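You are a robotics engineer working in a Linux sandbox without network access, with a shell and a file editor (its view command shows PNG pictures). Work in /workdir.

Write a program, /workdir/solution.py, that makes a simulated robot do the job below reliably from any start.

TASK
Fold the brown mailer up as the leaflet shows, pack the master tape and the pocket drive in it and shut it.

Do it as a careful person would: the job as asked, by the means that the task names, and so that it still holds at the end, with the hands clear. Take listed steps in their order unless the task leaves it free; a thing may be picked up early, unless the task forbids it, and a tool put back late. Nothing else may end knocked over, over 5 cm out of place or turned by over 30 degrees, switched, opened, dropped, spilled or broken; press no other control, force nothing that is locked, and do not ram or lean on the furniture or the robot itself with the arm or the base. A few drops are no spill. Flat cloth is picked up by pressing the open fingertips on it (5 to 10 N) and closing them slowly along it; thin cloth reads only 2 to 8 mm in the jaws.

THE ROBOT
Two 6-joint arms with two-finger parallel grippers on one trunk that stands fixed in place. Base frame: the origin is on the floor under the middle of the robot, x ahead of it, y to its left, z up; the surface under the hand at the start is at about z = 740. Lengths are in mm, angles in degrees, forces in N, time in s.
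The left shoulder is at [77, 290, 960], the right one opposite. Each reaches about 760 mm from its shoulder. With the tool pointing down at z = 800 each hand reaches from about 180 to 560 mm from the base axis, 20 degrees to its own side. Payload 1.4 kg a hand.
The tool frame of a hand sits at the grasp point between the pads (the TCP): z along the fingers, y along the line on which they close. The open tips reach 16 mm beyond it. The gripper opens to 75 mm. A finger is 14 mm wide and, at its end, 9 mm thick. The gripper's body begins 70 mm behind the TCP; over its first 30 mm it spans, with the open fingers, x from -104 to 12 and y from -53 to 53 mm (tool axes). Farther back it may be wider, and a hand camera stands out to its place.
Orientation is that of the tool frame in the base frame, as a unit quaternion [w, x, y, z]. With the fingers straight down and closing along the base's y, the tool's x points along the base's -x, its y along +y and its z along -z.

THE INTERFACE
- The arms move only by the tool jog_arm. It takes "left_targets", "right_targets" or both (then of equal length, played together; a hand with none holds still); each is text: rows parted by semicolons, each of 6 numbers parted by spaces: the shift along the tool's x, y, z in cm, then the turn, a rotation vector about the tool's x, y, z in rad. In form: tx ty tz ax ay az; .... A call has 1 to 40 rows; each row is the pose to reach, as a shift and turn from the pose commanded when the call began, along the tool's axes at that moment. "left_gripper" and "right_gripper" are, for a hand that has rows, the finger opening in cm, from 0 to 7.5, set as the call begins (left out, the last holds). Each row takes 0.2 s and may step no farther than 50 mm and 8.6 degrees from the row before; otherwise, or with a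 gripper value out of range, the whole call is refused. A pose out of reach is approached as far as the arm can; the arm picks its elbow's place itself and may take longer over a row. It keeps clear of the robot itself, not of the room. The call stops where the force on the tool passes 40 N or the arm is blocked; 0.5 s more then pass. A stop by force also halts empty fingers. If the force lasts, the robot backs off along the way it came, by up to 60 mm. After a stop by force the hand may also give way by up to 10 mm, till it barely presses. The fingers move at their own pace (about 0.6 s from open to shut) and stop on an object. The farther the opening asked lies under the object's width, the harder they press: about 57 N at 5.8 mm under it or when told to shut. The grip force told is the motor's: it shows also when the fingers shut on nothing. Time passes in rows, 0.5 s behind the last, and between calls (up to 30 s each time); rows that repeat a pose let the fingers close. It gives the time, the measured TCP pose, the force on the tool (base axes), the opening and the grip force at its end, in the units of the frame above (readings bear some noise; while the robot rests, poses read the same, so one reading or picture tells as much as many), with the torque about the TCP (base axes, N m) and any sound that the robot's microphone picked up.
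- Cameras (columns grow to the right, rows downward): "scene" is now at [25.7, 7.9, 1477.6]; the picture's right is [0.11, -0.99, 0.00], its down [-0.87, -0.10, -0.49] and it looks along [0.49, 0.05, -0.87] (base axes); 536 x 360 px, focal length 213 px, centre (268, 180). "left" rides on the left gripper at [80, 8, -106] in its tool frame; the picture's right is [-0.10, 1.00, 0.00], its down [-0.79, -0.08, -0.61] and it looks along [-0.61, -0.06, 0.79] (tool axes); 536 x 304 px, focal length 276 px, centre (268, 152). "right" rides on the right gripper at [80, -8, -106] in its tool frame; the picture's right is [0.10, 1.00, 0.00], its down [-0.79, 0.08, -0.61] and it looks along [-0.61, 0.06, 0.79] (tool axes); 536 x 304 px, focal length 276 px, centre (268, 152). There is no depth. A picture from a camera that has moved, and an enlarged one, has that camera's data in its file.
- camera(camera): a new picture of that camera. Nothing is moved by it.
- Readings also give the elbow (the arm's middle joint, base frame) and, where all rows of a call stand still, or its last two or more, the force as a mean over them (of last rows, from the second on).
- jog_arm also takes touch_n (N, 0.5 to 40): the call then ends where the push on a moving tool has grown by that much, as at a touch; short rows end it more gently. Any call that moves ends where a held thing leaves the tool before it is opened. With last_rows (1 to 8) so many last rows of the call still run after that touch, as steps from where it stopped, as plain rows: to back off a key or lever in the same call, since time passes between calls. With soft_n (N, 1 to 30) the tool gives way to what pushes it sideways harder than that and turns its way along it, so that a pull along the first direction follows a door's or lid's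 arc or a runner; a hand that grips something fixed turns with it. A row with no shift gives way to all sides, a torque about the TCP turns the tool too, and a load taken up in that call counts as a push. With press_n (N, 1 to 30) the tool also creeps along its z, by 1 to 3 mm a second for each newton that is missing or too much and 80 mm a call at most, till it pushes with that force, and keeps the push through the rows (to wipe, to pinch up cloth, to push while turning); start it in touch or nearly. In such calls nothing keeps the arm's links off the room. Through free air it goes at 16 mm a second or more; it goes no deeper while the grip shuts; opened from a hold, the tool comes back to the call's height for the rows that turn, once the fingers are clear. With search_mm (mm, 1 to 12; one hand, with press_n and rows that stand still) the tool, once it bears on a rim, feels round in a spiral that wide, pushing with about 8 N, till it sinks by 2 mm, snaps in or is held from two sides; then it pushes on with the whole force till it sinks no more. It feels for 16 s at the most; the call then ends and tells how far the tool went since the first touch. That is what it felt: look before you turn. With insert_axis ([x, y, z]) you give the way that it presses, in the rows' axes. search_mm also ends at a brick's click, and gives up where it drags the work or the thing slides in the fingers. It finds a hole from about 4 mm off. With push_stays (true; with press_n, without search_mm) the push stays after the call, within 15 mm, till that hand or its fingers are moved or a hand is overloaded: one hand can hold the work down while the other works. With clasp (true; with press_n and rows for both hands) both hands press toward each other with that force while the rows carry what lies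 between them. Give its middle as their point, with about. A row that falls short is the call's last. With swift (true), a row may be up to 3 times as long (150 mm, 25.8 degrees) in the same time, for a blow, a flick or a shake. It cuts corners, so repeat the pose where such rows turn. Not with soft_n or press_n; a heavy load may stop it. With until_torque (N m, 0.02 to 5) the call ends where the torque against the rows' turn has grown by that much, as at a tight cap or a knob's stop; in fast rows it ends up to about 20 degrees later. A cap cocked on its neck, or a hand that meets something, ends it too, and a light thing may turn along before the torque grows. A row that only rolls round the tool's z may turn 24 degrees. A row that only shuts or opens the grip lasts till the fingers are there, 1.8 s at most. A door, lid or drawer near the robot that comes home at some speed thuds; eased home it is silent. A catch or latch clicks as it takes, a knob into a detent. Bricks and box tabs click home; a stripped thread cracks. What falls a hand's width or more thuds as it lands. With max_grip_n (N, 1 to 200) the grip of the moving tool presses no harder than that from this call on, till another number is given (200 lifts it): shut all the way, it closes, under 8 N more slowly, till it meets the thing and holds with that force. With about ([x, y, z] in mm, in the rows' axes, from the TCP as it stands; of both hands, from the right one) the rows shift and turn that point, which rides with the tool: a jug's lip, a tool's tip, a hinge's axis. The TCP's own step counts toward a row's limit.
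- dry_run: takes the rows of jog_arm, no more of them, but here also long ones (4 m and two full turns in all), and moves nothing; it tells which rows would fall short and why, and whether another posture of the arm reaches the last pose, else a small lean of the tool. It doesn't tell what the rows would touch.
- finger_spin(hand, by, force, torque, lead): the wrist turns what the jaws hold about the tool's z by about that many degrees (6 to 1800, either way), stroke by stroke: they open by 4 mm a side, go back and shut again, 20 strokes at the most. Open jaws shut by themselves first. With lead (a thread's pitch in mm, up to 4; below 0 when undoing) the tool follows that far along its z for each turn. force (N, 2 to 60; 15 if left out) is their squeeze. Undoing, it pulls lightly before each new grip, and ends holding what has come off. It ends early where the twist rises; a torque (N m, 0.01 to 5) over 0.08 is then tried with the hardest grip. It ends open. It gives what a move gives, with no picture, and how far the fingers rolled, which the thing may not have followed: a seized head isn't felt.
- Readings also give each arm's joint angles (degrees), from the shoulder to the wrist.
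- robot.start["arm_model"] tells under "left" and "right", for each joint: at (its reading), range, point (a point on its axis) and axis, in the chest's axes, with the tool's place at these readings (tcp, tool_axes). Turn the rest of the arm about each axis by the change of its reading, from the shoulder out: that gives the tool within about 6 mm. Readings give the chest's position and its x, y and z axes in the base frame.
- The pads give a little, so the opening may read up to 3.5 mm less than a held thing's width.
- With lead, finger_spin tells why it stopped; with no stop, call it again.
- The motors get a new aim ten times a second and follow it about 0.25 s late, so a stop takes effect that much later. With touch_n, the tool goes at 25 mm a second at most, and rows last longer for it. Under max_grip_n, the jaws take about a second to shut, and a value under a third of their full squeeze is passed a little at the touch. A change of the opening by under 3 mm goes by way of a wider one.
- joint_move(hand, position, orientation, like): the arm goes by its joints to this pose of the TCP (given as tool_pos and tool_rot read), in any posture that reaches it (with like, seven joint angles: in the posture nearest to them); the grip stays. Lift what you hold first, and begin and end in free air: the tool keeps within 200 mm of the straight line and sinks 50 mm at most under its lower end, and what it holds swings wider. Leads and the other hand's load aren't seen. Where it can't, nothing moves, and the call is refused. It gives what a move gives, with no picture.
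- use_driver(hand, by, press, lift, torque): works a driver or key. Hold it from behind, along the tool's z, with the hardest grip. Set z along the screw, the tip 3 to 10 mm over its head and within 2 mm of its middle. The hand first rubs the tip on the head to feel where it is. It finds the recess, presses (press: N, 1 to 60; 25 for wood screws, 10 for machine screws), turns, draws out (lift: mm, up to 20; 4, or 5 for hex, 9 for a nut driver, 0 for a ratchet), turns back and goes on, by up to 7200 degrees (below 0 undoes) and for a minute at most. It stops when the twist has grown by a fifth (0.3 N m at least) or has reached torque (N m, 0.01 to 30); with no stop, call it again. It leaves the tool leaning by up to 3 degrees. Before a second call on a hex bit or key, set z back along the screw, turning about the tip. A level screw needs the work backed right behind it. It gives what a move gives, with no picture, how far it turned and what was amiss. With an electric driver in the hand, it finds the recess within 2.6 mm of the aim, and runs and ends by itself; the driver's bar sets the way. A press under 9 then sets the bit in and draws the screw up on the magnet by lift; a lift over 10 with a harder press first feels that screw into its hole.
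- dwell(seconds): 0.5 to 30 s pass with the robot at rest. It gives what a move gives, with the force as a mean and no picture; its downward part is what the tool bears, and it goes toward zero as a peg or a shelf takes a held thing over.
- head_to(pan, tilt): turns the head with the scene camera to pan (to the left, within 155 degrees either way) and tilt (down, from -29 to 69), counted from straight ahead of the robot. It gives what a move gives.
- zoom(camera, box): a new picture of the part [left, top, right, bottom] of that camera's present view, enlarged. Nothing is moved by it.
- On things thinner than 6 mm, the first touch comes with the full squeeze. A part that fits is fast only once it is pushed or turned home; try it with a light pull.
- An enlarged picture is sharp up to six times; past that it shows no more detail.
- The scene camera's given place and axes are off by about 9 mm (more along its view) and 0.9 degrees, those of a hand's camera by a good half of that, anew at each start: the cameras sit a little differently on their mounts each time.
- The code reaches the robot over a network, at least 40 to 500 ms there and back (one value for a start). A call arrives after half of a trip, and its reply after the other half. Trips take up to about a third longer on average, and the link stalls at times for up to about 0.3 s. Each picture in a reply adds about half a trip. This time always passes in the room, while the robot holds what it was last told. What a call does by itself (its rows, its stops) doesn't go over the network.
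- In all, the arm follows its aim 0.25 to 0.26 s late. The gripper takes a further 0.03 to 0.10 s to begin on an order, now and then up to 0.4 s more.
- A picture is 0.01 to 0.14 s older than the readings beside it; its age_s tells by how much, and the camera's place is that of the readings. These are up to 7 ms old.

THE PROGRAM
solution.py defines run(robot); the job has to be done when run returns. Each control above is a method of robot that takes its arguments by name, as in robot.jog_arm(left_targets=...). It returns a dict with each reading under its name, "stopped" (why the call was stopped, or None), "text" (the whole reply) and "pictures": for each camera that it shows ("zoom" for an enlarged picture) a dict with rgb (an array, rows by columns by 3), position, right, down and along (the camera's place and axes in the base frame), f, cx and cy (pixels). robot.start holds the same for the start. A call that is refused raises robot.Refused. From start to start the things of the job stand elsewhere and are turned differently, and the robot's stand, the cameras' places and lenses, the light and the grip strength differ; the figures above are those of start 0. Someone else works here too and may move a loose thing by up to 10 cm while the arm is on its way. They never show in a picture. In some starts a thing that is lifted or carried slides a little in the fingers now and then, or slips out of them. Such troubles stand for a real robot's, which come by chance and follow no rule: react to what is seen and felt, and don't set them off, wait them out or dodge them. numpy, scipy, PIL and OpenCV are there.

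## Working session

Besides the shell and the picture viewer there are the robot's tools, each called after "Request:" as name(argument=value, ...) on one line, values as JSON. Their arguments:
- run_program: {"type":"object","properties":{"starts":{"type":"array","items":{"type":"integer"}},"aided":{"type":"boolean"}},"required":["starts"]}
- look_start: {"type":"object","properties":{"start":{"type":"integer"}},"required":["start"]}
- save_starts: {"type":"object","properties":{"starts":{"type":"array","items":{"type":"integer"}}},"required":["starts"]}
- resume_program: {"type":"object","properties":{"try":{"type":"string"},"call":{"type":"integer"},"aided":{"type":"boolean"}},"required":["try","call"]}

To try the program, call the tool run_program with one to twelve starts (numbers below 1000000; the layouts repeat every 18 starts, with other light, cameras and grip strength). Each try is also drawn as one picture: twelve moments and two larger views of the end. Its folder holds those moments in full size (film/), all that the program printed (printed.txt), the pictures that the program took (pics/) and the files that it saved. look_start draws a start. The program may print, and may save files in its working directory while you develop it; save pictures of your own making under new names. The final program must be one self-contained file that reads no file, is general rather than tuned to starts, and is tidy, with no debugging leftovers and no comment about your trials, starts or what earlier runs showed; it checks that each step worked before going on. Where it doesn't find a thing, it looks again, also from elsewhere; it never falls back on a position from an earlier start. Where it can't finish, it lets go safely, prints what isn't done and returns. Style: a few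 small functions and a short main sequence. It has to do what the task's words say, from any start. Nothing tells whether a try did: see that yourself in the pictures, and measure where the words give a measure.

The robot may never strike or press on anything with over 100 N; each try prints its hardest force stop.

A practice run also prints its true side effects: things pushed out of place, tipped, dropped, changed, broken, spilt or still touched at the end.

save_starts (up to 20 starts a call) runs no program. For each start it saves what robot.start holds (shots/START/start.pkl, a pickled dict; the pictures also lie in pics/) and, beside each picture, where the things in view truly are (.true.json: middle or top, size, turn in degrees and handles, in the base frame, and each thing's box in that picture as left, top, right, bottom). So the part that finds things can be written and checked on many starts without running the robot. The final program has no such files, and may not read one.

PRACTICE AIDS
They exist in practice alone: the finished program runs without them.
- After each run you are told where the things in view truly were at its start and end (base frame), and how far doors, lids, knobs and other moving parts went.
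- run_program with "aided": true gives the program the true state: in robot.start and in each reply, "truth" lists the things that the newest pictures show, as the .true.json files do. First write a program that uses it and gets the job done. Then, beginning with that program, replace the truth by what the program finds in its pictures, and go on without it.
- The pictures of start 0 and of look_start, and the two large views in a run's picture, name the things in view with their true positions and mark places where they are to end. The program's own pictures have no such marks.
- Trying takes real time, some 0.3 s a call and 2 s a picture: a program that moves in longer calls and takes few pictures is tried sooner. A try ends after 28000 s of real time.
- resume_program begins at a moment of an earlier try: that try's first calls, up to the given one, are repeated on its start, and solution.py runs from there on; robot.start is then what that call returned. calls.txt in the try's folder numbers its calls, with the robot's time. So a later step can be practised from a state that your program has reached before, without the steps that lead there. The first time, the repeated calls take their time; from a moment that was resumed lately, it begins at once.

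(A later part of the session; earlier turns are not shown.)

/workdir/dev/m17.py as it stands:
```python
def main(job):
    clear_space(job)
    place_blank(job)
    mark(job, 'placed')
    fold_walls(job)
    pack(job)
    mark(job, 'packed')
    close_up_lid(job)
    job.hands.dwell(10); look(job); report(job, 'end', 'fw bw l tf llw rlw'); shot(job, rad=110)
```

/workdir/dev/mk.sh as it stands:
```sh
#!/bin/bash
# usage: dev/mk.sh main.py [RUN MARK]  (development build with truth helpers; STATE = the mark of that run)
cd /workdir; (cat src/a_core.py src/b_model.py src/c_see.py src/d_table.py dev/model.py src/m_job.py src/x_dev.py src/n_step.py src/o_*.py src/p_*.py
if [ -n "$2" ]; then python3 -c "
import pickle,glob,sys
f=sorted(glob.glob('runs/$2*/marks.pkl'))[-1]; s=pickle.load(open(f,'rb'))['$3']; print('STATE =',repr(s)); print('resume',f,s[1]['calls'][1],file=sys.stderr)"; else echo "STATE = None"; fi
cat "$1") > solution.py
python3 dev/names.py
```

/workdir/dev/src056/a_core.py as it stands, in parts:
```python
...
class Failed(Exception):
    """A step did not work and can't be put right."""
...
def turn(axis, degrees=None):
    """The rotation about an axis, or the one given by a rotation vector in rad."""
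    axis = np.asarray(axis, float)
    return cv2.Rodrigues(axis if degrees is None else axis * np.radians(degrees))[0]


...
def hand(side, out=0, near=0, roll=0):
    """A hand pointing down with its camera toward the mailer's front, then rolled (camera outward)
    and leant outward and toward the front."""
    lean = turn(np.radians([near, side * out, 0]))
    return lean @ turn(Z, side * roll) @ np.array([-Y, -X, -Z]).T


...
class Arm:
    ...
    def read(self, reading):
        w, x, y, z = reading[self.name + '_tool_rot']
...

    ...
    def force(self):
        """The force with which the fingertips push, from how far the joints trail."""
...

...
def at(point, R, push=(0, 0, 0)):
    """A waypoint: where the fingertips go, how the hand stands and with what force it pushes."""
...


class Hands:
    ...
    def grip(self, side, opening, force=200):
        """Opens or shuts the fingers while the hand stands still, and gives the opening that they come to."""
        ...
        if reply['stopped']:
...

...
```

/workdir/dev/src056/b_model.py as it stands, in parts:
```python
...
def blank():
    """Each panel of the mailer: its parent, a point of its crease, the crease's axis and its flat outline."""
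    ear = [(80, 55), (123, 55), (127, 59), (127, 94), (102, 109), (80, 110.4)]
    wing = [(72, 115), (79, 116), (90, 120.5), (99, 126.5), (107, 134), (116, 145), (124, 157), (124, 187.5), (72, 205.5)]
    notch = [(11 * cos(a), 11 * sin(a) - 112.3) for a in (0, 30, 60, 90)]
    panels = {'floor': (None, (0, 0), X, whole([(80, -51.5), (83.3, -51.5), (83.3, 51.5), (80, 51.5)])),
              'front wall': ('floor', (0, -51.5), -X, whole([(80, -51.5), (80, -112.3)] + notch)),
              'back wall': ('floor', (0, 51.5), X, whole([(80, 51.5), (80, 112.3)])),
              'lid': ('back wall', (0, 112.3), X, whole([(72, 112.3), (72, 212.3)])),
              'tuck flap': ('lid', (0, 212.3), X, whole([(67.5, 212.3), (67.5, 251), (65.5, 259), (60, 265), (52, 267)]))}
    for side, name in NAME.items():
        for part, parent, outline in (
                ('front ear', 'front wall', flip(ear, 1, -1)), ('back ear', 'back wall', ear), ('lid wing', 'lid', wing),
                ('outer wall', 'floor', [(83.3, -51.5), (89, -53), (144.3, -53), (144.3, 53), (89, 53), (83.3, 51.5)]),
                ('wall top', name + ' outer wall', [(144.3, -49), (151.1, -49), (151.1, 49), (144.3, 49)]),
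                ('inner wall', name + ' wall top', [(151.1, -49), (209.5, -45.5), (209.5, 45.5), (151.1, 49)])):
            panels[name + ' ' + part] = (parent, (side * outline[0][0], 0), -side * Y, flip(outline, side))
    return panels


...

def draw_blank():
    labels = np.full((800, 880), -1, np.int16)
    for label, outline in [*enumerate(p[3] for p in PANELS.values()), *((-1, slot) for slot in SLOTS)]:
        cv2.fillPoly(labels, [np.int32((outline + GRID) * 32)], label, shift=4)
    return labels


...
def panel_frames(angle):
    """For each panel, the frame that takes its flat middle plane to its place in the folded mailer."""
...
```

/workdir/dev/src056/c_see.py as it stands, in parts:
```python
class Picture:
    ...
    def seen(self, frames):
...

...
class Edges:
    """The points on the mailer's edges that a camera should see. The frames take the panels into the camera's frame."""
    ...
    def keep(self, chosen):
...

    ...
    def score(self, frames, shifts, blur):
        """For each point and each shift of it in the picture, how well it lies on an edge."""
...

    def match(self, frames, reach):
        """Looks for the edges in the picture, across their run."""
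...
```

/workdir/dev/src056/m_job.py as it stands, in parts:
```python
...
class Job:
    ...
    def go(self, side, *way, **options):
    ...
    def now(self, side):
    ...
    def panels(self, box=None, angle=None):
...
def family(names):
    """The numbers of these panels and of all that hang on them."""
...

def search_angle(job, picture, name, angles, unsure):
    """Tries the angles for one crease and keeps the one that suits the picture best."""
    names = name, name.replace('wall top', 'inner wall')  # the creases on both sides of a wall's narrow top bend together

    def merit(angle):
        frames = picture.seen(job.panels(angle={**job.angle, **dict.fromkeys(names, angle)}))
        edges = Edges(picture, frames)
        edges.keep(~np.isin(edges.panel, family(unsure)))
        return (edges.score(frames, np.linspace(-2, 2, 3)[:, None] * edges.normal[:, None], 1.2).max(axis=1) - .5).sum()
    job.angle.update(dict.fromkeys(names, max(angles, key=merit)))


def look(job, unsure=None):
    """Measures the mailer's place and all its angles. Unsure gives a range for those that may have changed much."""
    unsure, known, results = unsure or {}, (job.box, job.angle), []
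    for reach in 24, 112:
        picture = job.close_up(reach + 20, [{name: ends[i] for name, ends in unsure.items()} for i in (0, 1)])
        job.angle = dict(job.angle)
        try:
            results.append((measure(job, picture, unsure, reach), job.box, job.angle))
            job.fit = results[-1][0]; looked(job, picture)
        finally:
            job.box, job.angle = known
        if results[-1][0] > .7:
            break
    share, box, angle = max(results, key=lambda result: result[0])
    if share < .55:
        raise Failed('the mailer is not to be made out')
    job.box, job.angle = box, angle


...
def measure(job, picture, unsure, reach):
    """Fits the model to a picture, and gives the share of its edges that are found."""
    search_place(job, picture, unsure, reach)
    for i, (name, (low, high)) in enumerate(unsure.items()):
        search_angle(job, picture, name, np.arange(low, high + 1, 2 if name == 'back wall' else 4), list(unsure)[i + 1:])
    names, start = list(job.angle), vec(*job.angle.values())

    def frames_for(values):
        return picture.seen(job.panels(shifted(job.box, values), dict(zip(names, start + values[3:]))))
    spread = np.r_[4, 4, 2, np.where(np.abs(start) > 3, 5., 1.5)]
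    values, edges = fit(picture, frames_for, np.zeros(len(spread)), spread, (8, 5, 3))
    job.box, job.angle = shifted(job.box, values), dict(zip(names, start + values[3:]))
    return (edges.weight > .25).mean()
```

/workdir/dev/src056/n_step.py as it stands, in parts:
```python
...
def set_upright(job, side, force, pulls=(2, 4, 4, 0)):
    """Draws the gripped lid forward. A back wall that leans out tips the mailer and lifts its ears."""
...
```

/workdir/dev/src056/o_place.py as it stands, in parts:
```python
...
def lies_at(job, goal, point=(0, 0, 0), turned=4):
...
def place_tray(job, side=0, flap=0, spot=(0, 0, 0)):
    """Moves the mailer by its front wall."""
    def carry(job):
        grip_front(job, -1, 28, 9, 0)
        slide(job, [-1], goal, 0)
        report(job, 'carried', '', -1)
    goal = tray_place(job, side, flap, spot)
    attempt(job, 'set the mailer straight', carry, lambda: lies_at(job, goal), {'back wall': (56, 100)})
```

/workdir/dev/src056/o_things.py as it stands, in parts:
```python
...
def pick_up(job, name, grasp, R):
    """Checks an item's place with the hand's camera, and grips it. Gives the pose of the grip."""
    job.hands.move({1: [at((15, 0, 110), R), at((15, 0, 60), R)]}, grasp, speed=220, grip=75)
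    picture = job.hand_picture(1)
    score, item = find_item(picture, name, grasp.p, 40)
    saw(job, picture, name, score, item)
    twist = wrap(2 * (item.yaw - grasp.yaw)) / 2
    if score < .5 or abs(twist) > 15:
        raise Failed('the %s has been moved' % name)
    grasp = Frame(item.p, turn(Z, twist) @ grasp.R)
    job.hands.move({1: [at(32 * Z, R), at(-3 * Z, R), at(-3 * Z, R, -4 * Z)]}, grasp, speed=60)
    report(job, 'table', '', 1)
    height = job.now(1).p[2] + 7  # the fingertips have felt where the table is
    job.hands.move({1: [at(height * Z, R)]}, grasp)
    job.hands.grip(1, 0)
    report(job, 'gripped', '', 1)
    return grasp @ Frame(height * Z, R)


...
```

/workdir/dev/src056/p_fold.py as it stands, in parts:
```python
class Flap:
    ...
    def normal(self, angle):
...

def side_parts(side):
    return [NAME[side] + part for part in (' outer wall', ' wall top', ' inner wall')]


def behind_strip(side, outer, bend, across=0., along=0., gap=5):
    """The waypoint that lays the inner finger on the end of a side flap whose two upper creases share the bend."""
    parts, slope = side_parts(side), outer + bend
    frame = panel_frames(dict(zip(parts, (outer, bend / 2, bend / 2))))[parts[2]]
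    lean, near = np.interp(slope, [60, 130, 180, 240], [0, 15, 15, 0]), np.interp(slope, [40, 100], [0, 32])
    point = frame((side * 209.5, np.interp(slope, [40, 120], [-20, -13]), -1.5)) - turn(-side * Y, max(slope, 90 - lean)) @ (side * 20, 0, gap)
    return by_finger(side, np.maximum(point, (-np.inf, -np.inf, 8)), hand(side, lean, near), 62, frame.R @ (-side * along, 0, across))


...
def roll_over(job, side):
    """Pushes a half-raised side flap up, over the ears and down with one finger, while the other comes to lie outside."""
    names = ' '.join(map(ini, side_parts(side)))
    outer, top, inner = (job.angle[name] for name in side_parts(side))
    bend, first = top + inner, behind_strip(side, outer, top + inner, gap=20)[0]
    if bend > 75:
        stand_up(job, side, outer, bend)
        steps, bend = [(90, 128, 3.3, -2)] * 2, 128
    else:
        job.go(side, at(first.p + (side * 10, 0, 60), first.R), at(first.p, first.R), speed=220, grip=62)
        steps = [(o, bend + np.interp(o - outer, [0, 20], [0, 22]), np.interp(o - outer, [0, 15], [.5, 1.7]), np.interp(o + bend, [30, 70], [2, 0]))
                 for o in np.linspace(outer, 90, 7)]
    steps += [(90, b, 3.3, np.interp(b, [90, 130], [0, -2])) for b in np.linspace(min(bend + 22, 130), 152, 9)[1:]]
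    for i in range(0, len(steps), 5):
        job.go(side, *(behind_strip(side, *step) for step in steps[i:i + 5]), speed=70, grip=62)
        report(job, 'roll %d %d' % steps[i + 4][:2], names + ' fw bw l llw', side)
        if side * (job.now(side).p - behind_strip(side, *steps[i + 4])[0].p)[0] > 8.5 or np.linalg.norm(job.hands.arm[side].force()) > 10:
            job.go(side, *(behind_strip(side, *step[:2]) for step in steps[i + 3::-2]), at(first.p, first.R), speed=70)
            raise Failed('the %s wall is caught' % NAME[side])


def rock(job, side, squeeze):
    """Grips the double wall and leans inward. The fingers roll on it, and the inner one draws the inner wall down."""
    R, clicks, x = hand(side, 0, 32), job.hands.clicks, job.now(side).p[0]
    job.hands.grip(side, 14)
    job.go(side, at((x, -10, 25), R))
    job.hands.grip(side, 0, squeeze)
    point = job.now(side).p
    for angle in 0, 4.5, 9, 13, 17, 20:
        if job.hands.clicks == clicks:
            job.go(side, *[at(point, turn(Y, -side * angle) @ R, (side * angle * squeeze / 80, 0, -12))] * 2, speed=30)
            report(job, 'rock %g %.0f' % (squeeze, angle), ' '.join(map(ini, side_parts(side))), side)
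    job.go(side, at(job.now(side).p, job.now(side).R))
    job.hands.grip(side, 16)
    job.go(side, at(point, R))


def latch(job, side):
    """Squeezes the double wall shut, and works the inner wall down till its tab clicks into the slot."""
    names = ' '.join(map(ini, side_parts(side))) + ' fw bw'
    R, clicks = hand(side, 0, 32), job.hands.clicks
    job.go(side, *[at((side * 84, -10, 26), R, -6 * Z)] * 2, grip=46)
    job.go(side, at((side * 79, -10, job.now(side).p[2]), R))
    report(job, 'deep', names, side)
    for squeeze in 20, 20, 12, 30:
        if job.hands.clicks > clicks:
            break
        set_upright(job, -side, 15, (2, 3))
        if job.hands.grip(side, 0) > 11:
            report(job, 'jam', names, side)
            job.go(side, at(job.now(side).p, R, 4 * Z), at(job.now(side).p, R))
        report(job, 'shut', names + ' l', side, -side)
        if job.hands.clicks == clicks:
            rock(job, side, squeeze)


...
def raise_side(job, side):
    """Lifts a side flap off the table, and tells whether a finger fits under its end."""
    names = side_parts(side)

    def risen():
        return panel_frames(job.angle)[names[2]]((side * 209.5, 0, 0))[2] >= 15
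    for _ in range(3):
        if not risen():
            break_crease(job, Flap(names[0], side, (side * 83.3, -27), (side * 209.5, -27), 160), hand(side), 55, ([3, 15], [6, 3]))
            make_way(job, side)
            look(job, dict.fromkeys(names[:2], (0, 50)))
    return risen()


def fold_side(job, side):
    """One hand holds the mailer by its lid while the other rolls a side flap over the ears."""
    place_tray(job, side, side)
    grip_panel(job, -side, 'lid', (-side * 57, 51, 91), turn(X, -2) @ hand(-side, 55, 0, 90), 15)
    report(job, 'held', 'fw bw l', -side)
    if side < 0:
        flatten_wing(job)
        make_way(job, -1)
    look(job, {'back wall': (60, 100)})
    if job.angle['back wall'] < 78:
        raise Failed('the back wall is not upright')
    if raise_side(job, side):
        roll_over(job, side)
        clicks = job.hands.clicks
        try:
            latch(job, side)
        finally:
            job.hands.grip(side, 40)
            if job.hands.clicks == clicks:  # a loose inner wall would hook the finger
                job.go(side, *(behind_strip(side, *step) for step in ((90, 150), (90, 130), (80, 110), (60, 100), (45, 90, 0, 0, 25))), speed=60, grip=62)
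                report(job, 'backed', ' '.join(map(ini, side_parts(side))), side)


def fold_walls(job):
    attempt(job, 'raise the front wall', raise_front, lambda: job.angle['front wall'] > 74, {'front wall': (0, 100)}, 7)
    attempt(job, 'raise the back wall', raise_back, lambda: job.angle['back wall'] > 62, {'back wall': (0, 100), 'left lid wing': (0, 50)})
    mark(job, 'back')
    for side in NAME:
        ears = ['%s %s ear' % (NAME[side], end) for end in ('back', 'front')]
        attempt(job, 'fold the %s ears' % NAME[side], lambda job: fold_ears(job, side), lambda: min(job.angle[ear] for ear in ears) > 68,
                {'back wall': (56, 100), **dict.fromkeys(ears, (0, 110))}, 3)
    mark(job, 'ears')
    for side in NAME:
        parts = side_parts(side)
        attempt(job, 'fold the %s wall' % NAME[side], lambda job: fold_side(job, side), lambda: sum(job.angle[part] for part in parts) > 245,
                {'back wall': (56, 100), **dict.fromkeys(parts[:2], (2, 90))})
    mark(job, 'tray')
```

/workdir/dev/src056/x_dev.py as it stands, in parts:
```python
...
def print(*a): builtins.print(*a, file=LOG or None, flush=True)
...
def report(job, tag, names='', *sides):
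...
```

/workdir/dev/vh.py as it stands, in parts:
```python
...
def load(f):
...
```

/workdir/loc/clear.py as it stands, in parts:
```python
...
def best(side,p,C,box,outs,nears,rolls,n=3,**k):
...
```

```bash
cd /workdir; python3 - <<'E'
import re
s=open('src/m_job.py').read()
old=s[s.index('def search_angle'):s.index('def look(job')]
new='''def guesses(name, low, high):
    """The angles to try for a crease. Those of a side flap go together: it is either latched, or has sprung back."""
    if 'outer' not in name:
        return [{name: angle} for angle in np.arange(low, high + 1, 2 if name == 'back wall' else 4)]
    shapes = [(outer, bend, bend) for outer in range(low, high + 1, 6) for bend in range(0, outer + 25, 8)]
    return [dict(zip(side_parts(1 if 'right' in name else -1), shape)) for shape in (*shapes, (90, 90, 90))]


def search_angle(job, picture, choices, unsure):
    """Keeps the choice of angles that suits the picture best."""
    def merit(choice):
        frames = picture.seen(job.panels(angle={**job.angle, **choice}))
        edges = Edges(picture, frames)
        edges.keep(~np.isin(edges.panel, family(unsure)))
        return (edges.score(frames, np.linspace(-2, 2, 3)[:, None] * edges.normal[:, None], 1.2).max(axis=1) - .5).sum()
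    job.angle.update(max(choices, key=merit))


'''
s=s.replace(old,new)
s=s.replace('''    for i, (name, (low, high)) in enumerate(unsure.items()):
        search_angle(job, picture, name, np.arange(low, high + 1, 2 if name == 'back wall' else 4), list(unsure)[i + 1:])''','''    for i, (name, ends) in enumerate(unsure.items()):
        search_angle(job, picture, guesses(name, *ends), list(unsure)[i + 1:])''')
open('src/m_job.py','w').write(s)
s=open('src/p_fold.py').read()
old=s[s.index('def side_parts'):s.index('def behind_strip')]
s=s.replace(old,'')
open('src/p_fold.py','w').write(s)
s=open('src/b_model.py').read()
s=s.replace('def draw_blank():',old+'def draw_blank():')
open('src/b_model.py','w').write(s)
E
cat dev/v10.py | head -40; grep -n 'search_angle\|wall top\|outer' src/p_lid.py src/n_step.py src/o_*.py
```

```text
exec(open('/workdir/dev/vh.py').read())
import re, multiprocessing as mp
def one(d):
    L=open(d+'/log.txt').read()
    if 'MARK tuck' not in L: return d+' -'
    seg=L[L.index('MARK tuck'):]; seg=seg[:seg.index('MARK wings')] if 'MARK wings' in seg else seg
    out=d[14:]; last=''
    for line in seg.split('\n'):
        if line.startswith('look') and last=='rest':
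            n=int(re.search(r'#(\d+)',line)[1]); P,job,T=load(f'{d}/look{n:03d}.pkl')
            wing='left lid wing' if T['left lid wing']['now']>40 else 'right lid wing'
            base=dict(job.angle); box=job.box; out+=' | true %.0f/%.0f/%.0f/%.0f'%tuple(T[k]['now'] for k in ('back wall','lid','tuck flap',wing))
            for prior,unsure in VARS:
                job.box=box; job.angle={**base,'back wall':prior,'lid':0,'tuck flap':62,wing:0}
                fit_=measure(job,P,{**unsure,wing:(0,120)},24); out+='  %.0f/%.0f/%.0f/%.0f %.2f'%(*[job.angle[k] for k in ('back wall','lid','tuck flap',wing)],fit_)
        if line[:4] in ('look','rest','held','carr'): last=line[:4]
    return out
VARS=[(84,{}),(90,{'back wall':(76,94)})]
with mp.Pool(2) as P:
    for r in P.map(one,sorted(glob.glob('/workdir/runs/05[34]_start*')),1): builtins.print(r)
src/o_things.py:99:    """Parks the items that lie in the way, the outer one first."""
src/o_things.py:118:                outermost = np.r_[pose([(-110, 55, -90), (-110, -55, -90), (100, 0, -128)]), joints[3] + np.outer((70, -70), axes[3])]
src/o_things.py:120:                if miss < 1 and spare > 6 + margin / 3 and job.table.clear(outermost, aloft=True).min() > 10 + margin:
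```

```bash
cd /workdir; cat dev/vh.py; cat > dev/v11.py <<'E'
exec(open('/workdir/dev/vh.py').read())
import re, multiprocessing as mp, time
def one(d):
    L=open(d+'/log.txt').read()
    if 'MARK ears' not in L: return []
    seg=L[L.index('MARK ears'):]; seg=seg[:seg.index('MARK tray')] if 'MARK tray' in seg else seg
    out=[]; last=''; side='right'
    for line in seg.split('\n'):
        if line.startswith('look') and last in('lift','roll','rock','back','FAIL','shut'):
            n=int(re.search(r'#(\d+)',line)[1]); P,job,T=load(f'{d}/look{n:03d}.pkl')
            parts=[side+p for p in(' outer wall',' wall top',' inner wall')]
            true=[T[k]['now'] for k in parts]; old=[job.angle[k] for k in parts]
            job.angle.update(dict.fromkeys(parts,0)); t=time.process_time()
            f=measure(job,P,{**({} if last=='lift' else {'back wall':(56,100)}),parts[0]:(0,60)},24)
            new=[job.angle[k] for k in parts]
            end=lambda a: panel_frames(dict(zip(parts,a)))[parts[2]]((209.5*(1 if side=='right' else -1),0,0))
            out.append((np.linalg.norm(end(new)-end(true)),np.linalg.norm(end(old)-end(true)),d[14:],n,last,side,np.round(true),np.round(old),np.round(new),round(f,2),round(time.process_time()-t,1)))
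        if re.match('(lift|roll|backed|shut) ',line): side='right' if re.search(' r(ow|wt)=',line) else 'left'
        if line[:4] in ('look','lift','roll','rock','back','FAIL','shut','held','carr'): last=line[:4]
    return out
with mp.Pool(2) as P:
    R=sum(P.map(one,sorted(glob.glob('/workdir/runs/05[356]_start*')+glob.glob('/workdir/runs/049_start16')),1),[])
R.sort(key=lambda r:-max(r[:2]))
for r in R[:26]: builtins.print('%.0f %.0f'%r[:2],*r[2:])
for k in ('lift','rock','shut'): builtins.print(k,len([r for r in R if r[4]==k]),np.percentile([r[:2] for r in R if r[4]==k],[50,90,100],axis=0).T)
E
dev/mk.sh dev/m17.py; time python3 dev/v11.py
```

```text
import glob,pickle,sys,os,time
SRC=os.environ.get('SRC','/workdir/src')
for f in ['a_core','b_model','c_see','m_job','x_dev']: exec(compile(open(f'{SRC}/{f}.py').read(),f,'exec'))
for f in sorted(glob.glob(SRC+'/[op]_*.py')): exec(compile(open(f).read(),f,'exec'))
def load(f):
    rgb,free,p,R,fo,c,bp,bR,ang,T=pickle.load(open(f,'rb'))
    P=Picture(dict(rgb=rgb,right=R[:,0],down=R[:,1],along=R[:,2],position=p,f=fo,cx=c[0]+.5,cy=c[1]+.5)); P.free=np.float32(free)
    job=Job.__new__(Job); job.box=Frame(bp,bR); job.angle=dict(ang); job.items={}
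    return P,job,T
def overlay(P,job,k=1):
    frames=P.seen(job.panels()); im=cv2.resize(np.uint8(np.clip(P.rgb[...,::-1]*1.2,0,255)),None,fx=k,fy=k,interpolation=cv2.INTER_CUBIC); e=Edges(P,frames); e.match(frames,3)
    for (u,v),w in zip((e.pixels(frames)+.5)*k-.5,e.weight):
        if 0<=u<im.shape[1]-1 and 0<=v<im.shape[0]-1: im[int(round(v)),int(round(u))]=(0,255,0) if w>.25 else (255,0,255)
    return im
def sheet(ims,cols):
    ims=ims+[ims[0]*0]*(-len(ims)%cols); cv2.imwrite('/workdir/pics/s.png',np.vstack([np.hstack(ims[i:i+cols]) for i in range(0,len(ims),cols)]))
undefined: none
3 204 053_start34 203 FAIL right [0. 0. 0.] [90. 34. 34.] [-1. -0. -0.] 0.22 1.9
1 122 056_start150 200 rock right [90. 81. 98.] [90.  3.  3.] [88. 90. 90.] 0.97 2.6
1 87 056_start147 245 rock right [ 90.  80. 100.] [89. 43. 43.] [88. 90. 90.] 0.92 2.3
1 66 053_start33 426 FAIL right [22. 34. 74.] [91.  9.  9.] [20. 53. 57.] 0.97 2.0
0 62 053_start33 409 FAIL right [23. 34. 74.] [91.  5.  6.] [21. 52. 56.] 0.96 2.0
1 54 053_start33 392 FAIL right [33. 34. 74.] [91.  5.  5.] [30. 54. 56.] 0.97 1.9
2 51 055_start68 318 back left [52. 44. 66.] [92.  8.  8.] [50. 54. 56.] 0.92 2.0
3 50 056_start158 291 FAIL right [40. 35. 72.] [92.  4.  4.] [36. 55. 56.] 0.95 2.1
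3 45 056_start158 263 back right [52. 35. 72.] [91. 33. 34.] [48. 55. 55.] 0.92 2.2
2 41 053_start33 348 back right [52. 34. 74.] [88. 33. 34.] [49. 56. 56.] 0.91 1.8
4 41 053_start33 364 FAIL right [39. 34. 74.] [75. 35. 34.] [36. 56. 58.] 0.94 1.8
11 23 053_start21 237 FAIL right [0. 0. 0.] [9. 2. 2.] [-0.  5.  6.] 0.87 2.2
4 9 053_start21 215 FAIL right [0. 0. 0.] [3. 2. 2.] [ 2. -0. -0.] 0.93 2.0
5 7 053_start21 263 lift right [15. -0. -0.] [11.  0.  0.] [12.  0.  0.] 0.95 1.7
6 6 056_start150 172 lift right [12.  4. -0.] [11.  0.  0.] [11.  0.  0.] 0.96 2.0
6 4 053_start24 178 lift right [13.  2.  0.] [8. 5. 4.] [11.  0.  0.] 0.94 1.7
4 6 055_start68 357 FAIL left [50. 44. 66.] [53. 52. 53.] [52. 53. 54.] 0.91 2.5
5 6 055_start56 178 lift right [14. -0.  0.] [12.  0.  0.] [12.  0.  0.] 0.93 1.7
5 3 056_start144 196 lift right [15. -0. -0.] [9. 4. 4.] [12.  0.  0.] 0.92 1.7
5 5 055_start60 225 lift left [14.  0.  0.] [12.  0.  0.] [12.  0.  0.] 0.95 1.8
5 5 055_start55 177 lift right [14.  2.  0.] [13.  0.  0.] [13.  0.  0.] 0.96 1.7
5 2 055_start68 246 lift left [14.  0.  0.] [13. -0. -0.] [12.  0.  0.] 0.95 1.7
5 5 055_start57 217 lift right [15. -0. -0.] [12.  0.  0.] [12.  0.  0.] 0.95 1.7
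5 4 056_start158 187 lift right [15. -0.  0.] [13.  0.  0.] [13.  0.  0.] 0.95 2.2
3 5 055_start68 205 lift right [15. -0.  0.] [ 1. 12. 11.] [13.  0.  0.] 0.92 1.8
4 4 056_start149 190 lift right [14. -0.  0.] [11.  0.  0.] [12.  0.  0.] 0.94 2.1
lift 70 [[2.4 4.7 5.9]
 [2.3 4.4 7. ]]
rock 21 [[  1.2   1.6   1.9]
 [  1.2   1.9 122.2]]
shut 45 [[1.1 1.6 2. ]
 [1.1 1.5 1.9]]
real	2m49.378s
user	5m34.053s
sys	0m0.529s
```

```bash
cd /workdir; python3 - <<'E'
def sub(f,a,b):
    s=open(f).read(); assert s.count(a)==1,(f,a,s.count(a)); open(f,'w').write(s.replace(a,b))
f='src/p_fold.py'
sub(f,"look(job, dict.fromkeys(names[:2], (0, 50)))","look(job, {names[0]: (0, 60)})")
sub(f,"{'back wall': (56, 100), **dict.fromkeys(parts[:2], (2, 90))})","{'back wall': (56, 100), parts[0]: (0, 60)})")
sub(f,"""    for squeeze in 20, 20, 12, 30:
        if job.hands.clicks > clicks:
            break
        set_upright(job, -side, 15, (2, 3))
""","""    for squeeze, forward in (20, True), (20, False), (12, True), (30, False):
        if job.hands.clicks > clicks:
            break
        if forward:
            set_upright(job, -side, 15, (2, 3))
        else:  # a back wall that is quite upright can get under the wall's top
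            job.go(-side, at(job.now(-side).p + 7 * Y, job.now(-side).R, -15 * Z), speed=30)
""")
sub(f,"job.hands.grip(side, 16)","job.hands.grip(side, 28)")
sub(f,"turn(X, -2) @ hand(-side, 55, 0, 90), 15)","turn(X, -2) @ hand(-side, 55, 0, 90), 15, 89)")
sub(f,"""        if side * (job.now(side).p - behind_strip(side, *steps[i + 4])[0].p)[0] > 8.5 or np.linalg.norm(job.hands.arm[side].force()) > 10:""",
"""        lag = side * (job.now(side).p - behind_strip(side, *steps[i + 4])[0].p)[0]
        if lag > (8.5 if steps[i + 4][1] < 135 else 18) or np.linalg.norm(job.hands.arm[side].force()) > 10:""")
sub('src/o_place.py',"lambda: lies_at(job, goal), {'back wall': (56, 100)})","lambda: lies_at(job, goal) and job.angle['front wall'] > 78, {'back wall': (56, 100)})")
sub('src/o_things.py',"[at(32 * Z, R), at(-3 * Z, R), at(-3 * Z, R, -4 * Z)]","[at(z * Z, R) for z in (32, 9, 5, 1, -3)] + [at(-3 * Z, R, -4 * Z)]")
E
cat src/p_lid.py; cat loc/a10.py loc/a27.py; sed -n 1,60p loc/t2.py
```

```text
TUCKED = 112  # bent so far, the tuck flap passes the front wall and keeps most of its spring


def behind_tuck(job, angle, gap=0, push=(0, 0, 0), radius=43, give=0):
    """The waypoint that lays the right hand's front finger on the outside of the tuck flap, when the lid gives way by so many degrees."""
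    frame = panel_frames({**job.angle, 'tuck flap': angle, 'lid': job.angle['lid'] + give})['tuck flap']
    R = turn(X, job.angle['lid'] * (job.angle['lid'] > 12) + np.interp(angle, [40, TUCKED], [0, -30])) @ hand(1, 55, 0, 90)
    return by_finger(1, frame((18, 212 + radius, -gap - np.interp(angle, [0, 60], [6.5, 10]))), R, 54, frame.R @ push)


def fold_tuck(job):
    """Clamps the lid high up and pushes the tuck flap over."""
    grip_panel(job, -1, 'lid', (-58, 50, 116), hand(-1, 72, 1, 90), 14)
    report(job, 'clamp', 'bw l tf llw', -1)
    set_upright(job, -1, 14)
    report(job, 'clamp', 'bw l tf llw', -1)
    look(job, {'back wall': (70, 100)})
    start, holder = job.angle['tuck flap'], job.now(-1)
    first = behind_tuck(job, start, 18)[0]
    job.go(1, at(first(-85 * Z) - 70 * Y, first.R), at(first(-85 * Z), first.R), at(first.p, first.R), speed=200, grip=54)
    for part in np.split(np.r_[start + np.arange(3), np.linspace(start + 10, TUCKED + 4, 12)], 3):
        way = [behind_tuck(job, a, push=np.interp(a - start, [0, 3, 40], [2, 7, 6]) * Z) for a in part]
        job.both({1: way, -1: [at(holder.p, holder.R, -14 * Z - push * Y) for _, push in way]}, speed=45)
        report(job, 'tuck %d' % part[-1], 'bw l tf', 1, -1)
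    job.hands.dwell(5)
    last = behind_tuck(job, 60, 15, radius=34)[0]
    job.go(1, behind_tuck(job, 95, radius=34), at(last.p, last.R), at(last(-60 * Z), last.R))
    report(job, 'rest', 'bw l tf', 1, -1)


def fold_wing(job, side):
    """Pushes a wing round with the front finger and pinches it flat against the lid."""
    name, R, opening = NAME[side] + ' lid wing', hand(side, 74, 0, 90), 52
    names = 'bw l tf llw rlw'
    place_tray(job, side)
    grip_panel(job, -side, 'front wall', (-side * 22, -55, 49), turn(X, 4) @ hand(-side, 62, 0, 90), 16, 86)
    report(job, 'held', names, -side)
    look(job)

    def behind(angle, gap=5, force=0):
        give = {'back wall': np.interp(force * cos(angle), [-2, 0, 2], [84, job.angle['back wall'], 91]), 'lid': 1.6 * force * cos(angle)}
        frame = panel_frames({**job.angle, **give, name: angle})[name]
        return by_finger(side, frame((side * 113, 152, -1.5 - gap)), R, opening, force * frame.R @ Z)
    start = job.angle[name]
    first = behind(start, 22)[0]
    job.go(side, at(first(-45 * Z) - 60 * Y + 15 * Z, R), at(first(-45 * Z), R), at(first.p, R), speed=200, grip=opening)
    for part in np.split(np.r_[start + np.arange(3), np.linspace(start + 10, 135, 12)], 3):
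        job.go(side, *[behind(a, force=np.interp(a - start, [0, 3, 40], [1.5, 5, 4])) for a in part], speed=45)
        report(job, 'wing %d' % part[-1], names, side, -side)
    job.go(side, at(job.now(side).p - 10 * Y, R), grip=30)
    job.hands.grip(side, 7.5)
    report(job, 'pinch', names, side, -side)
    job.hands.dwell(5)
    job.go(side, behind(140), behind(110), behind(90), behind(80, 12), at(behind(80, 12)[0](-60 * Z), R), speed=60, grip=opening)
    job.angle['back wall'] = 84  # it has given way so far
    report(job, 'rest', names, side, -side)


def lid_frame(job, angle):
    return panel_frames({**job.angle, 'lid': angle})['lid']


def straddle(job):
    """Pushes the tuck flap toward the lid's crease, and pinches it so against the wings.
    With a lid that hangs low the push would slide the mailer away, so then the left hand backs it."""
    low, backing, first = job.angle['lid'] > 25, hand(-1, 50, -15, 90), behind_tuck(job, 58, 18, radius=40)[0]
    way_in = [at(first(-70 * Z), first.R), at(first.p, first.R)]
    if low:
        job.go(-1, at((-120, 100, 120), backing), at((-8, 85, 52), backing), at((-8, 64, 52), backing), speed=200, grip=0)
    job.go(1, *way_in, speed=200, grip=54)
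    for part, limit in zip(np.split(np.linspace(58, TUCKED - 2, 8), 2), (5.6, 7)):
        way = [behind_tuck(job, a, 0, np.interp(a, [56, 80], [0, 5.5]) * vec(0, -np.interp(a, [70, 105], [.6, 0]), 1),
                           np.interp(a, [58, 110], [40, 35]), np.interp(a, [58, 70, 110], [0, 4, 3]) * (-.8 if low else 1)) for a in part]
        job.both({1: way, -1: [at((-8, 59, 52), backing, -push[1] * Y) for _, push in way]} if low else {1: way}, speed=45)
        report(job, 'push %d' % (1 + (limit > 6)), 'bw l tf', 1)
        if np.linalg.norm(job.hands.arm[1].force()) > limit + 2 * low:
            job.go(1, *way_in[::-1])
            raise Failed('the tuck flap does not give way')
    job.gripping.add(1)
    job.hands.grip(1, 32, 10)
    report(job, 'straddle', 'bw l tf', 1)
    if low:
        job.both({1: [at(job.now(1).p, job.now(1).R)], -1: [at((-8, 60, 52), backing)]})
        job.go(-1, at((-8, 85, 52), backing), at((-120, 100, 120), backing), speed=200)
        make_way(job, -1)
    job.angle['lid'] += 8 if low else 4


def swing_lid(job):
    """Carries the lid round till the tuck flap's end is behind the front wall. Gives the point of the lid that the back finger lies on."""
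    start = job.angle['lid']
    grasp = lid_frame(job, start).inverse() @ job.now(1)

    def on_lid(angle):
        """The force that shuts the lid and neither tips nor slides the mailer."""
        return lid_frame(job, angle).R @ vec(0, -min(7, 2.6 / np.tan(np.radians(max(angle, 1)))), 2.6)
    job.go(1, at(job.now(1).p, job.now(1).R, on_lid(start) * (start > 12) - 7 * Z * (start <= 12)))
    report(job, 'free', 'bw l tf llw rlw', 1)
    for a, b in ((8, 24), (32, 48), (52, 58), (62, 70)):
        if b > start:
            job.go(1, *[(lid_frame(job, a) @ grasp, on_lid(a)) for a in np.linspace(max(a, start), b, 3)], speed=50)
        report(job, 'lid %d' % b, 'fw bw l tf llw rlw', 1)
    return grasp((0, -22, -4))


def tuck_in(job):
    """Swings the lid over, lets the tuck flap go behind the front wall and pushes the lid down."""
    spot, opening = swing_lid(job), 48

    def press(angle, slant, force):
        R = turn(X, slant) @ hand(1, 50, 0, 90)
        return at(lid_frame(job, angle)(spot) + R @ (0, opening / 2 + 4, 4), R, (0, -.4, -force))
    job.go(1, at(job.now(1).p, job.now(1).R, (0, -.4, -4.5)))
    report(job, 'firm', 'fw bw l tf llw rlw', 1)
    job.gripping.remove(1)
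    job.go(1, press(76, 25, 4.5), speed=40, grip=opening)
    report(job, 'open', 'fw bw l tf llw rlw', 1)
    job.go(1, press(80, 10, 4.5), press(86, -3, 6), press(92, -10, 11), speed=40)
    job.hands.dwell(6)
    report(job, 'home', 'fw bw l tf llw rlw', 1)
    job.go(1, at(job.now(1).p, job.now(1).R), at(job.now(1).p + 70 * Z, job.now(1).R), speed=40)
    job.angle.update({'back wall': 91, 'tuck flap': 88})
    report(job, 'tucked', 'fw bw l tf llw rlw', 1)


def press_home(job):
    """Presses the lid down while the other hand sets the front wall upright, so that it holds the tuck flap fast."""
    top, front = hand(1, 45, 0, 90), hand(-1, 45, 20, 90)
    job.go(1, at((30, -22, 140), top), at((-12, -22, 88), top), speed=200, grip=0)
    job.go(1, *[at((-12, -22, 64), top, -force * Z) for force in (0, 3, 7, 12)], speed=40)
    job.go(-1, at((-65, -95, 95), front), at((-20, -78, 44), front), speed=200, grip=0)
    job.go(-1, at((-20, -63, 44), front, 4 * Y), speed=40)
    job.hands.dwell(8)
    report(job, 'upright', 'fw bw l tf llw rlw', 1, -1)
    job.go(-1, at((-20, -80, 44), front), at((-65, -95, 95), front))
    job.go(1, at(job.now(1).p, top), at(job.now(1).p + 70 * Z, top), speed=40)
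    report(job, 'shut', 'fw bw l tf llw rlw', 1)


def close_up_lid(job):
    place_tray(job)
    attempt(job, 'fold the tuck flap', fold_tuck, lambda: job.angle['tuck flap'] > 20, {'tuck flap': (-20, 80)}, 3)
    job.angle['tuck flap'] = 62  # seen almost edge on, it can't be measured well
    mark(job, 'tuck')
    for side in NAME:
        wing = NAME[side] + ' lid wing'
        attempt(job, 'fold the ' + wing, lambda job: fold_wing(job, side), lambda: job.angle[wing] > 84, {wing: (0, 120)}, 4)
    mark(job, 'wings')
    place_tray(job)
    shut(job)


def shut(job):
    unsure = {}

    def step(job):
        unsure.clear()
        straddle(job)
        unsure['lid'] = 40, 96
        tuck_in(job)
    for _ in range(3):
        attempt(job, 'tuck the lid in', step, lambda: job.angle['lid'] > 72, unsure)
        try_once(job, press_home, {'lid': (56, 96)})
        if job.angle['back wall'] + job.angle['lid'] > 178:
            return
    raise Failed('could not press the lid home')
def main(job):
    job.robot.preset(row=45,rwt=25,riw=20,low=45,lwt=25,liw=20,fw=(146,86),llw=int(os.environ.get('W',8))); job.angle.update({n: TRUTH[n]['now'] for n in job.angle if n in TRUTH}); look(job)
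    for side in NAME:
        parts = side_parts(side)
        attempt(job, 'fold the %s wall' % NAME[side], lambda job: fold_side(job, side), lambda: sum(job.angle[part] for part in parts) > 245,
                {'back wall': (56, 100), **dict.fromkeys(parts[:2], (2, 90))}, 1)
def main(job):
    side = int(os.environ.get('SIDE', 1)); o, t, i = eval(os.environ.get('ST', '52,44,66'))
    job.robot.preset(fw=(146,86), llw=8, **{ini(n): v for n, v in zip(side_parts(side), ((o * 1.73, o), (t * 1.95, t), (i * 1.7, i)))}); job.hands.dwell(1); job.angle.update({n: TRUTH[n]['now'] for n in job.angle if n in TRUTH}); look(job)
    parts = side_parts(side)
    attempt(job, 'fold the %s wall' % NAME[side], lambda job: fold_side(job, side), lambda: sum(job.angle[part] for part in parts) > 245,
                {'back wall': (56, 100), **dict.fromkeys(parts[:2], (2, 90))}, 1)
exec(open('/workdir/loc/h.py').read())
import os
s=Sim(box=eval(os.environ.get("B","(365,12,-48)")),items=((430,-350,0),(540,-350,0)),mu_t=.42); s.auto=1; s.views=eval(os.environ.get("V","[(70,25,(0,30,80),520)]"))
exec(open(sys.argv[1]).read())
try: run(s)
finally: s.sheet()
```

```bash
cd /workdir; python3 - <<'E'
def sub(f,a,b):
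    s=open(f).read(); assert s.count(a)==1,(f,a,s.count(a)); open(f,'w').write(s.replace(a,b))
f='src/p_fold.py'
sub(f,"turn(X, -2) @ hand(-side, 55, 0, 90), 15, 89)","turn(X, -2) @ hand(-side, 55, 0, 90), 15)")
sub(f,"""        else:  # a back wall that is quite upright can get under the wall's top
            job.go(-side, at(job.now(-side).p + 7 * Y, job.now(-side).R, -15 * Z), speed=30)
""","""        else:
            lean_back(job, -side, 6)
""")
sub(f,"def rock(job","""def lean_back(job, side, shift):
    \"\"\"Lets the gripped lid go back a little. A back wall that is quite upright gets under a side wall's top and props it.\"\"\"
    job.go(side, at(job.now(side).p + shift * Y, job.now(side).R, -15 * Z), speed=30)
    report(job, 'eased', 'bw l', side)


def rock(job""")
sub(f,"""        raise Failed('the back wall is not upright')
""","""        raise Failed('the back wall is not upright')
    if side > 0 and job.angle['back wall'] > 88:
        lean_back(job, -side, 2)
""")
E
sed -i "s/\*\*dict.fromkeys(parts\[:2\], (2, 90))/parts[0]: (0, 60)/" loc/a10.py loc/a27.py
. /tmp/l.sh; M=ears lf loc/a10.py | cut -c1-200
```

```text
held [378 20 742] -90/0 fw=85 bw=85 l=3 L [-58 55 89] F [ -0 -0 -14] op 2 LIMIT {'left': (2, [2, 44, 50, 88, 34, -70])} NEAR L.body|llw:5 L.body|tf:11 L.f|l L.f|llw L.f|tf
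roll 63 23 [378 24 742] -90/0 row=50 rwt=26 riw=19 fw=85 bw=84 l=5 llw=0 R [157 -15 94] F [-2 1 -2] op 61 NEAR L.body|llw:3 L.body|tf:8 L.f|l L.f|llw L.f|tf R.f|riw
roll 90 71 [378 24 742] -89/0 row=90 rwt=49 riw=20 fw=85 bw=84 l=4 llw=-0 R [ 75 -12 75] F [-0 1 -5] op 62 NEAR L.body|llw:3 L.body|tf:8 L.f|l L.f|llw L.f|tf R.f|riw
roll 90 152 [379 24 742] -89/0 row=89 rwt=92 riw=62 fw=85 bw=84 l=4 llw=-0 R [ 86 -12 31] F [ 2 1 -4] op 62 NEAR L.body|llw:3 L.body|tf:8 L.f|l L.f|llw L.f|tf R.f|riw
deep [379 24 742] -89/0 row=88 rwt=87 riw=60 fw=85 bw=84 R [ 70 -11 27] F [ 1 1 -1] op 46 NEAR L.body|llw:3 L.body|tf:8 L.f|l L.f|llw L.f|tf R.f|riw
 TEXT#20 sound: click
shut [379 24 742] -89/0 row=90 rwt=90 riw=90 fw=85 bw=89 l=-2 R [ 77 -10 27] F [-0 1 -2] op 9 L [-64 52 85] F [ 0 -2 -15] op 2 NEAR L.body|llw:3 L.body|tf:8 L.f|l L.f|llw L.f|tf R.f|rfe R.f|riw R.f|ro
held [376 25 742] -89/0 fw=85 bw=85 l=3 R [57 57 96] F [ 0 -0 -14] op 2 GUARD 16 Rcam/body NEAR L.body|llw:2 L.body|tf:7 L.f|l L.f|llw L.f|tf R.body|rlw:8 R.camera|plate:15 R.f|l R.f|rlw R.f|tf
flatten [378 26 743] -90/1 llw=-5 l=5 bw=84 L [-104 61 123] F [ 0 2 -1] op -0 NEAR L.f|llw R.body|rlw:7 R.body|tf:13 R.f|l R.f|rlw R.f|tf
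flat [376 24 742] -89/0 llw=-0 l=4 bw=84 L [-147 8 139] F [-0 -0 1] op -0 NEAR L.f|llw R.body|rlw:6 R.body|tf:11 R.f|l R.f|rlw R.f|tf
roll 63 23 [371 20 742] -89/0 low=45 lwt=31 liw=22 fw=84 bw=84 l=4 llw=-0 L [-158 -14 94] F [ 2 1 -2] op 61 NEAR L.f|liw R.body|rlw:4 R.body|tf:8 R.f|l R.f|rlw R.f|tf
roll 90 71 [372 20 742] -90/0 low=90 lwt=46 liw=21 fw=84 bw=84 l=4 llw=-0 L [-72 -10 78 ] F [ 1 2 -6] op 62 NEAR L.f|liw R.body|rlw:4 R.body|tf:7 R.f|l R.f|rlw R.f|tf
roll 90 152 [373 20 742] -90/0 low=90 lwt=91 liw=62 fw=84 bw=84 l=3 llw=-0 L [-86 -12 31] F [-2 1 -5] op 62 NEAR L.camera|plate:21 L.f|liw R.body|rlw:3 R.body|tf:7 R.f|l R.f|rlw R.f|tf
deep [374 21 742] -90/0 low=88 lwt=83 liw=60 fw=84 bw=84 L [-68 -7 29] F [-1 0 -1] op 46 NEAR L.camera|plate:21 L.f|liw R.body|rlw:3 R.body|tf:7 R.f|l R.f|rlw R.f|tf
 TEXT#47 sound: click
shut [374 21 742] -90/0 low=90 lwt=90 liw=90 fw=85 bw=87 l=-0 L [-78 -7 29 ] F [ 0 0 -3 ] op 9 R [62 54 86] F [ 0 -3 -14] op 2 NEAR L.camera|plate:24 L.f|liw L.f|low L.f|lwt R.body|rlw:2 R.body|tf:6 R
DONE
```

```bash
cd /workdir; dev/mk.sh dev/m17.py; cp -r src dev/src057
```

```text
undefined: none
```

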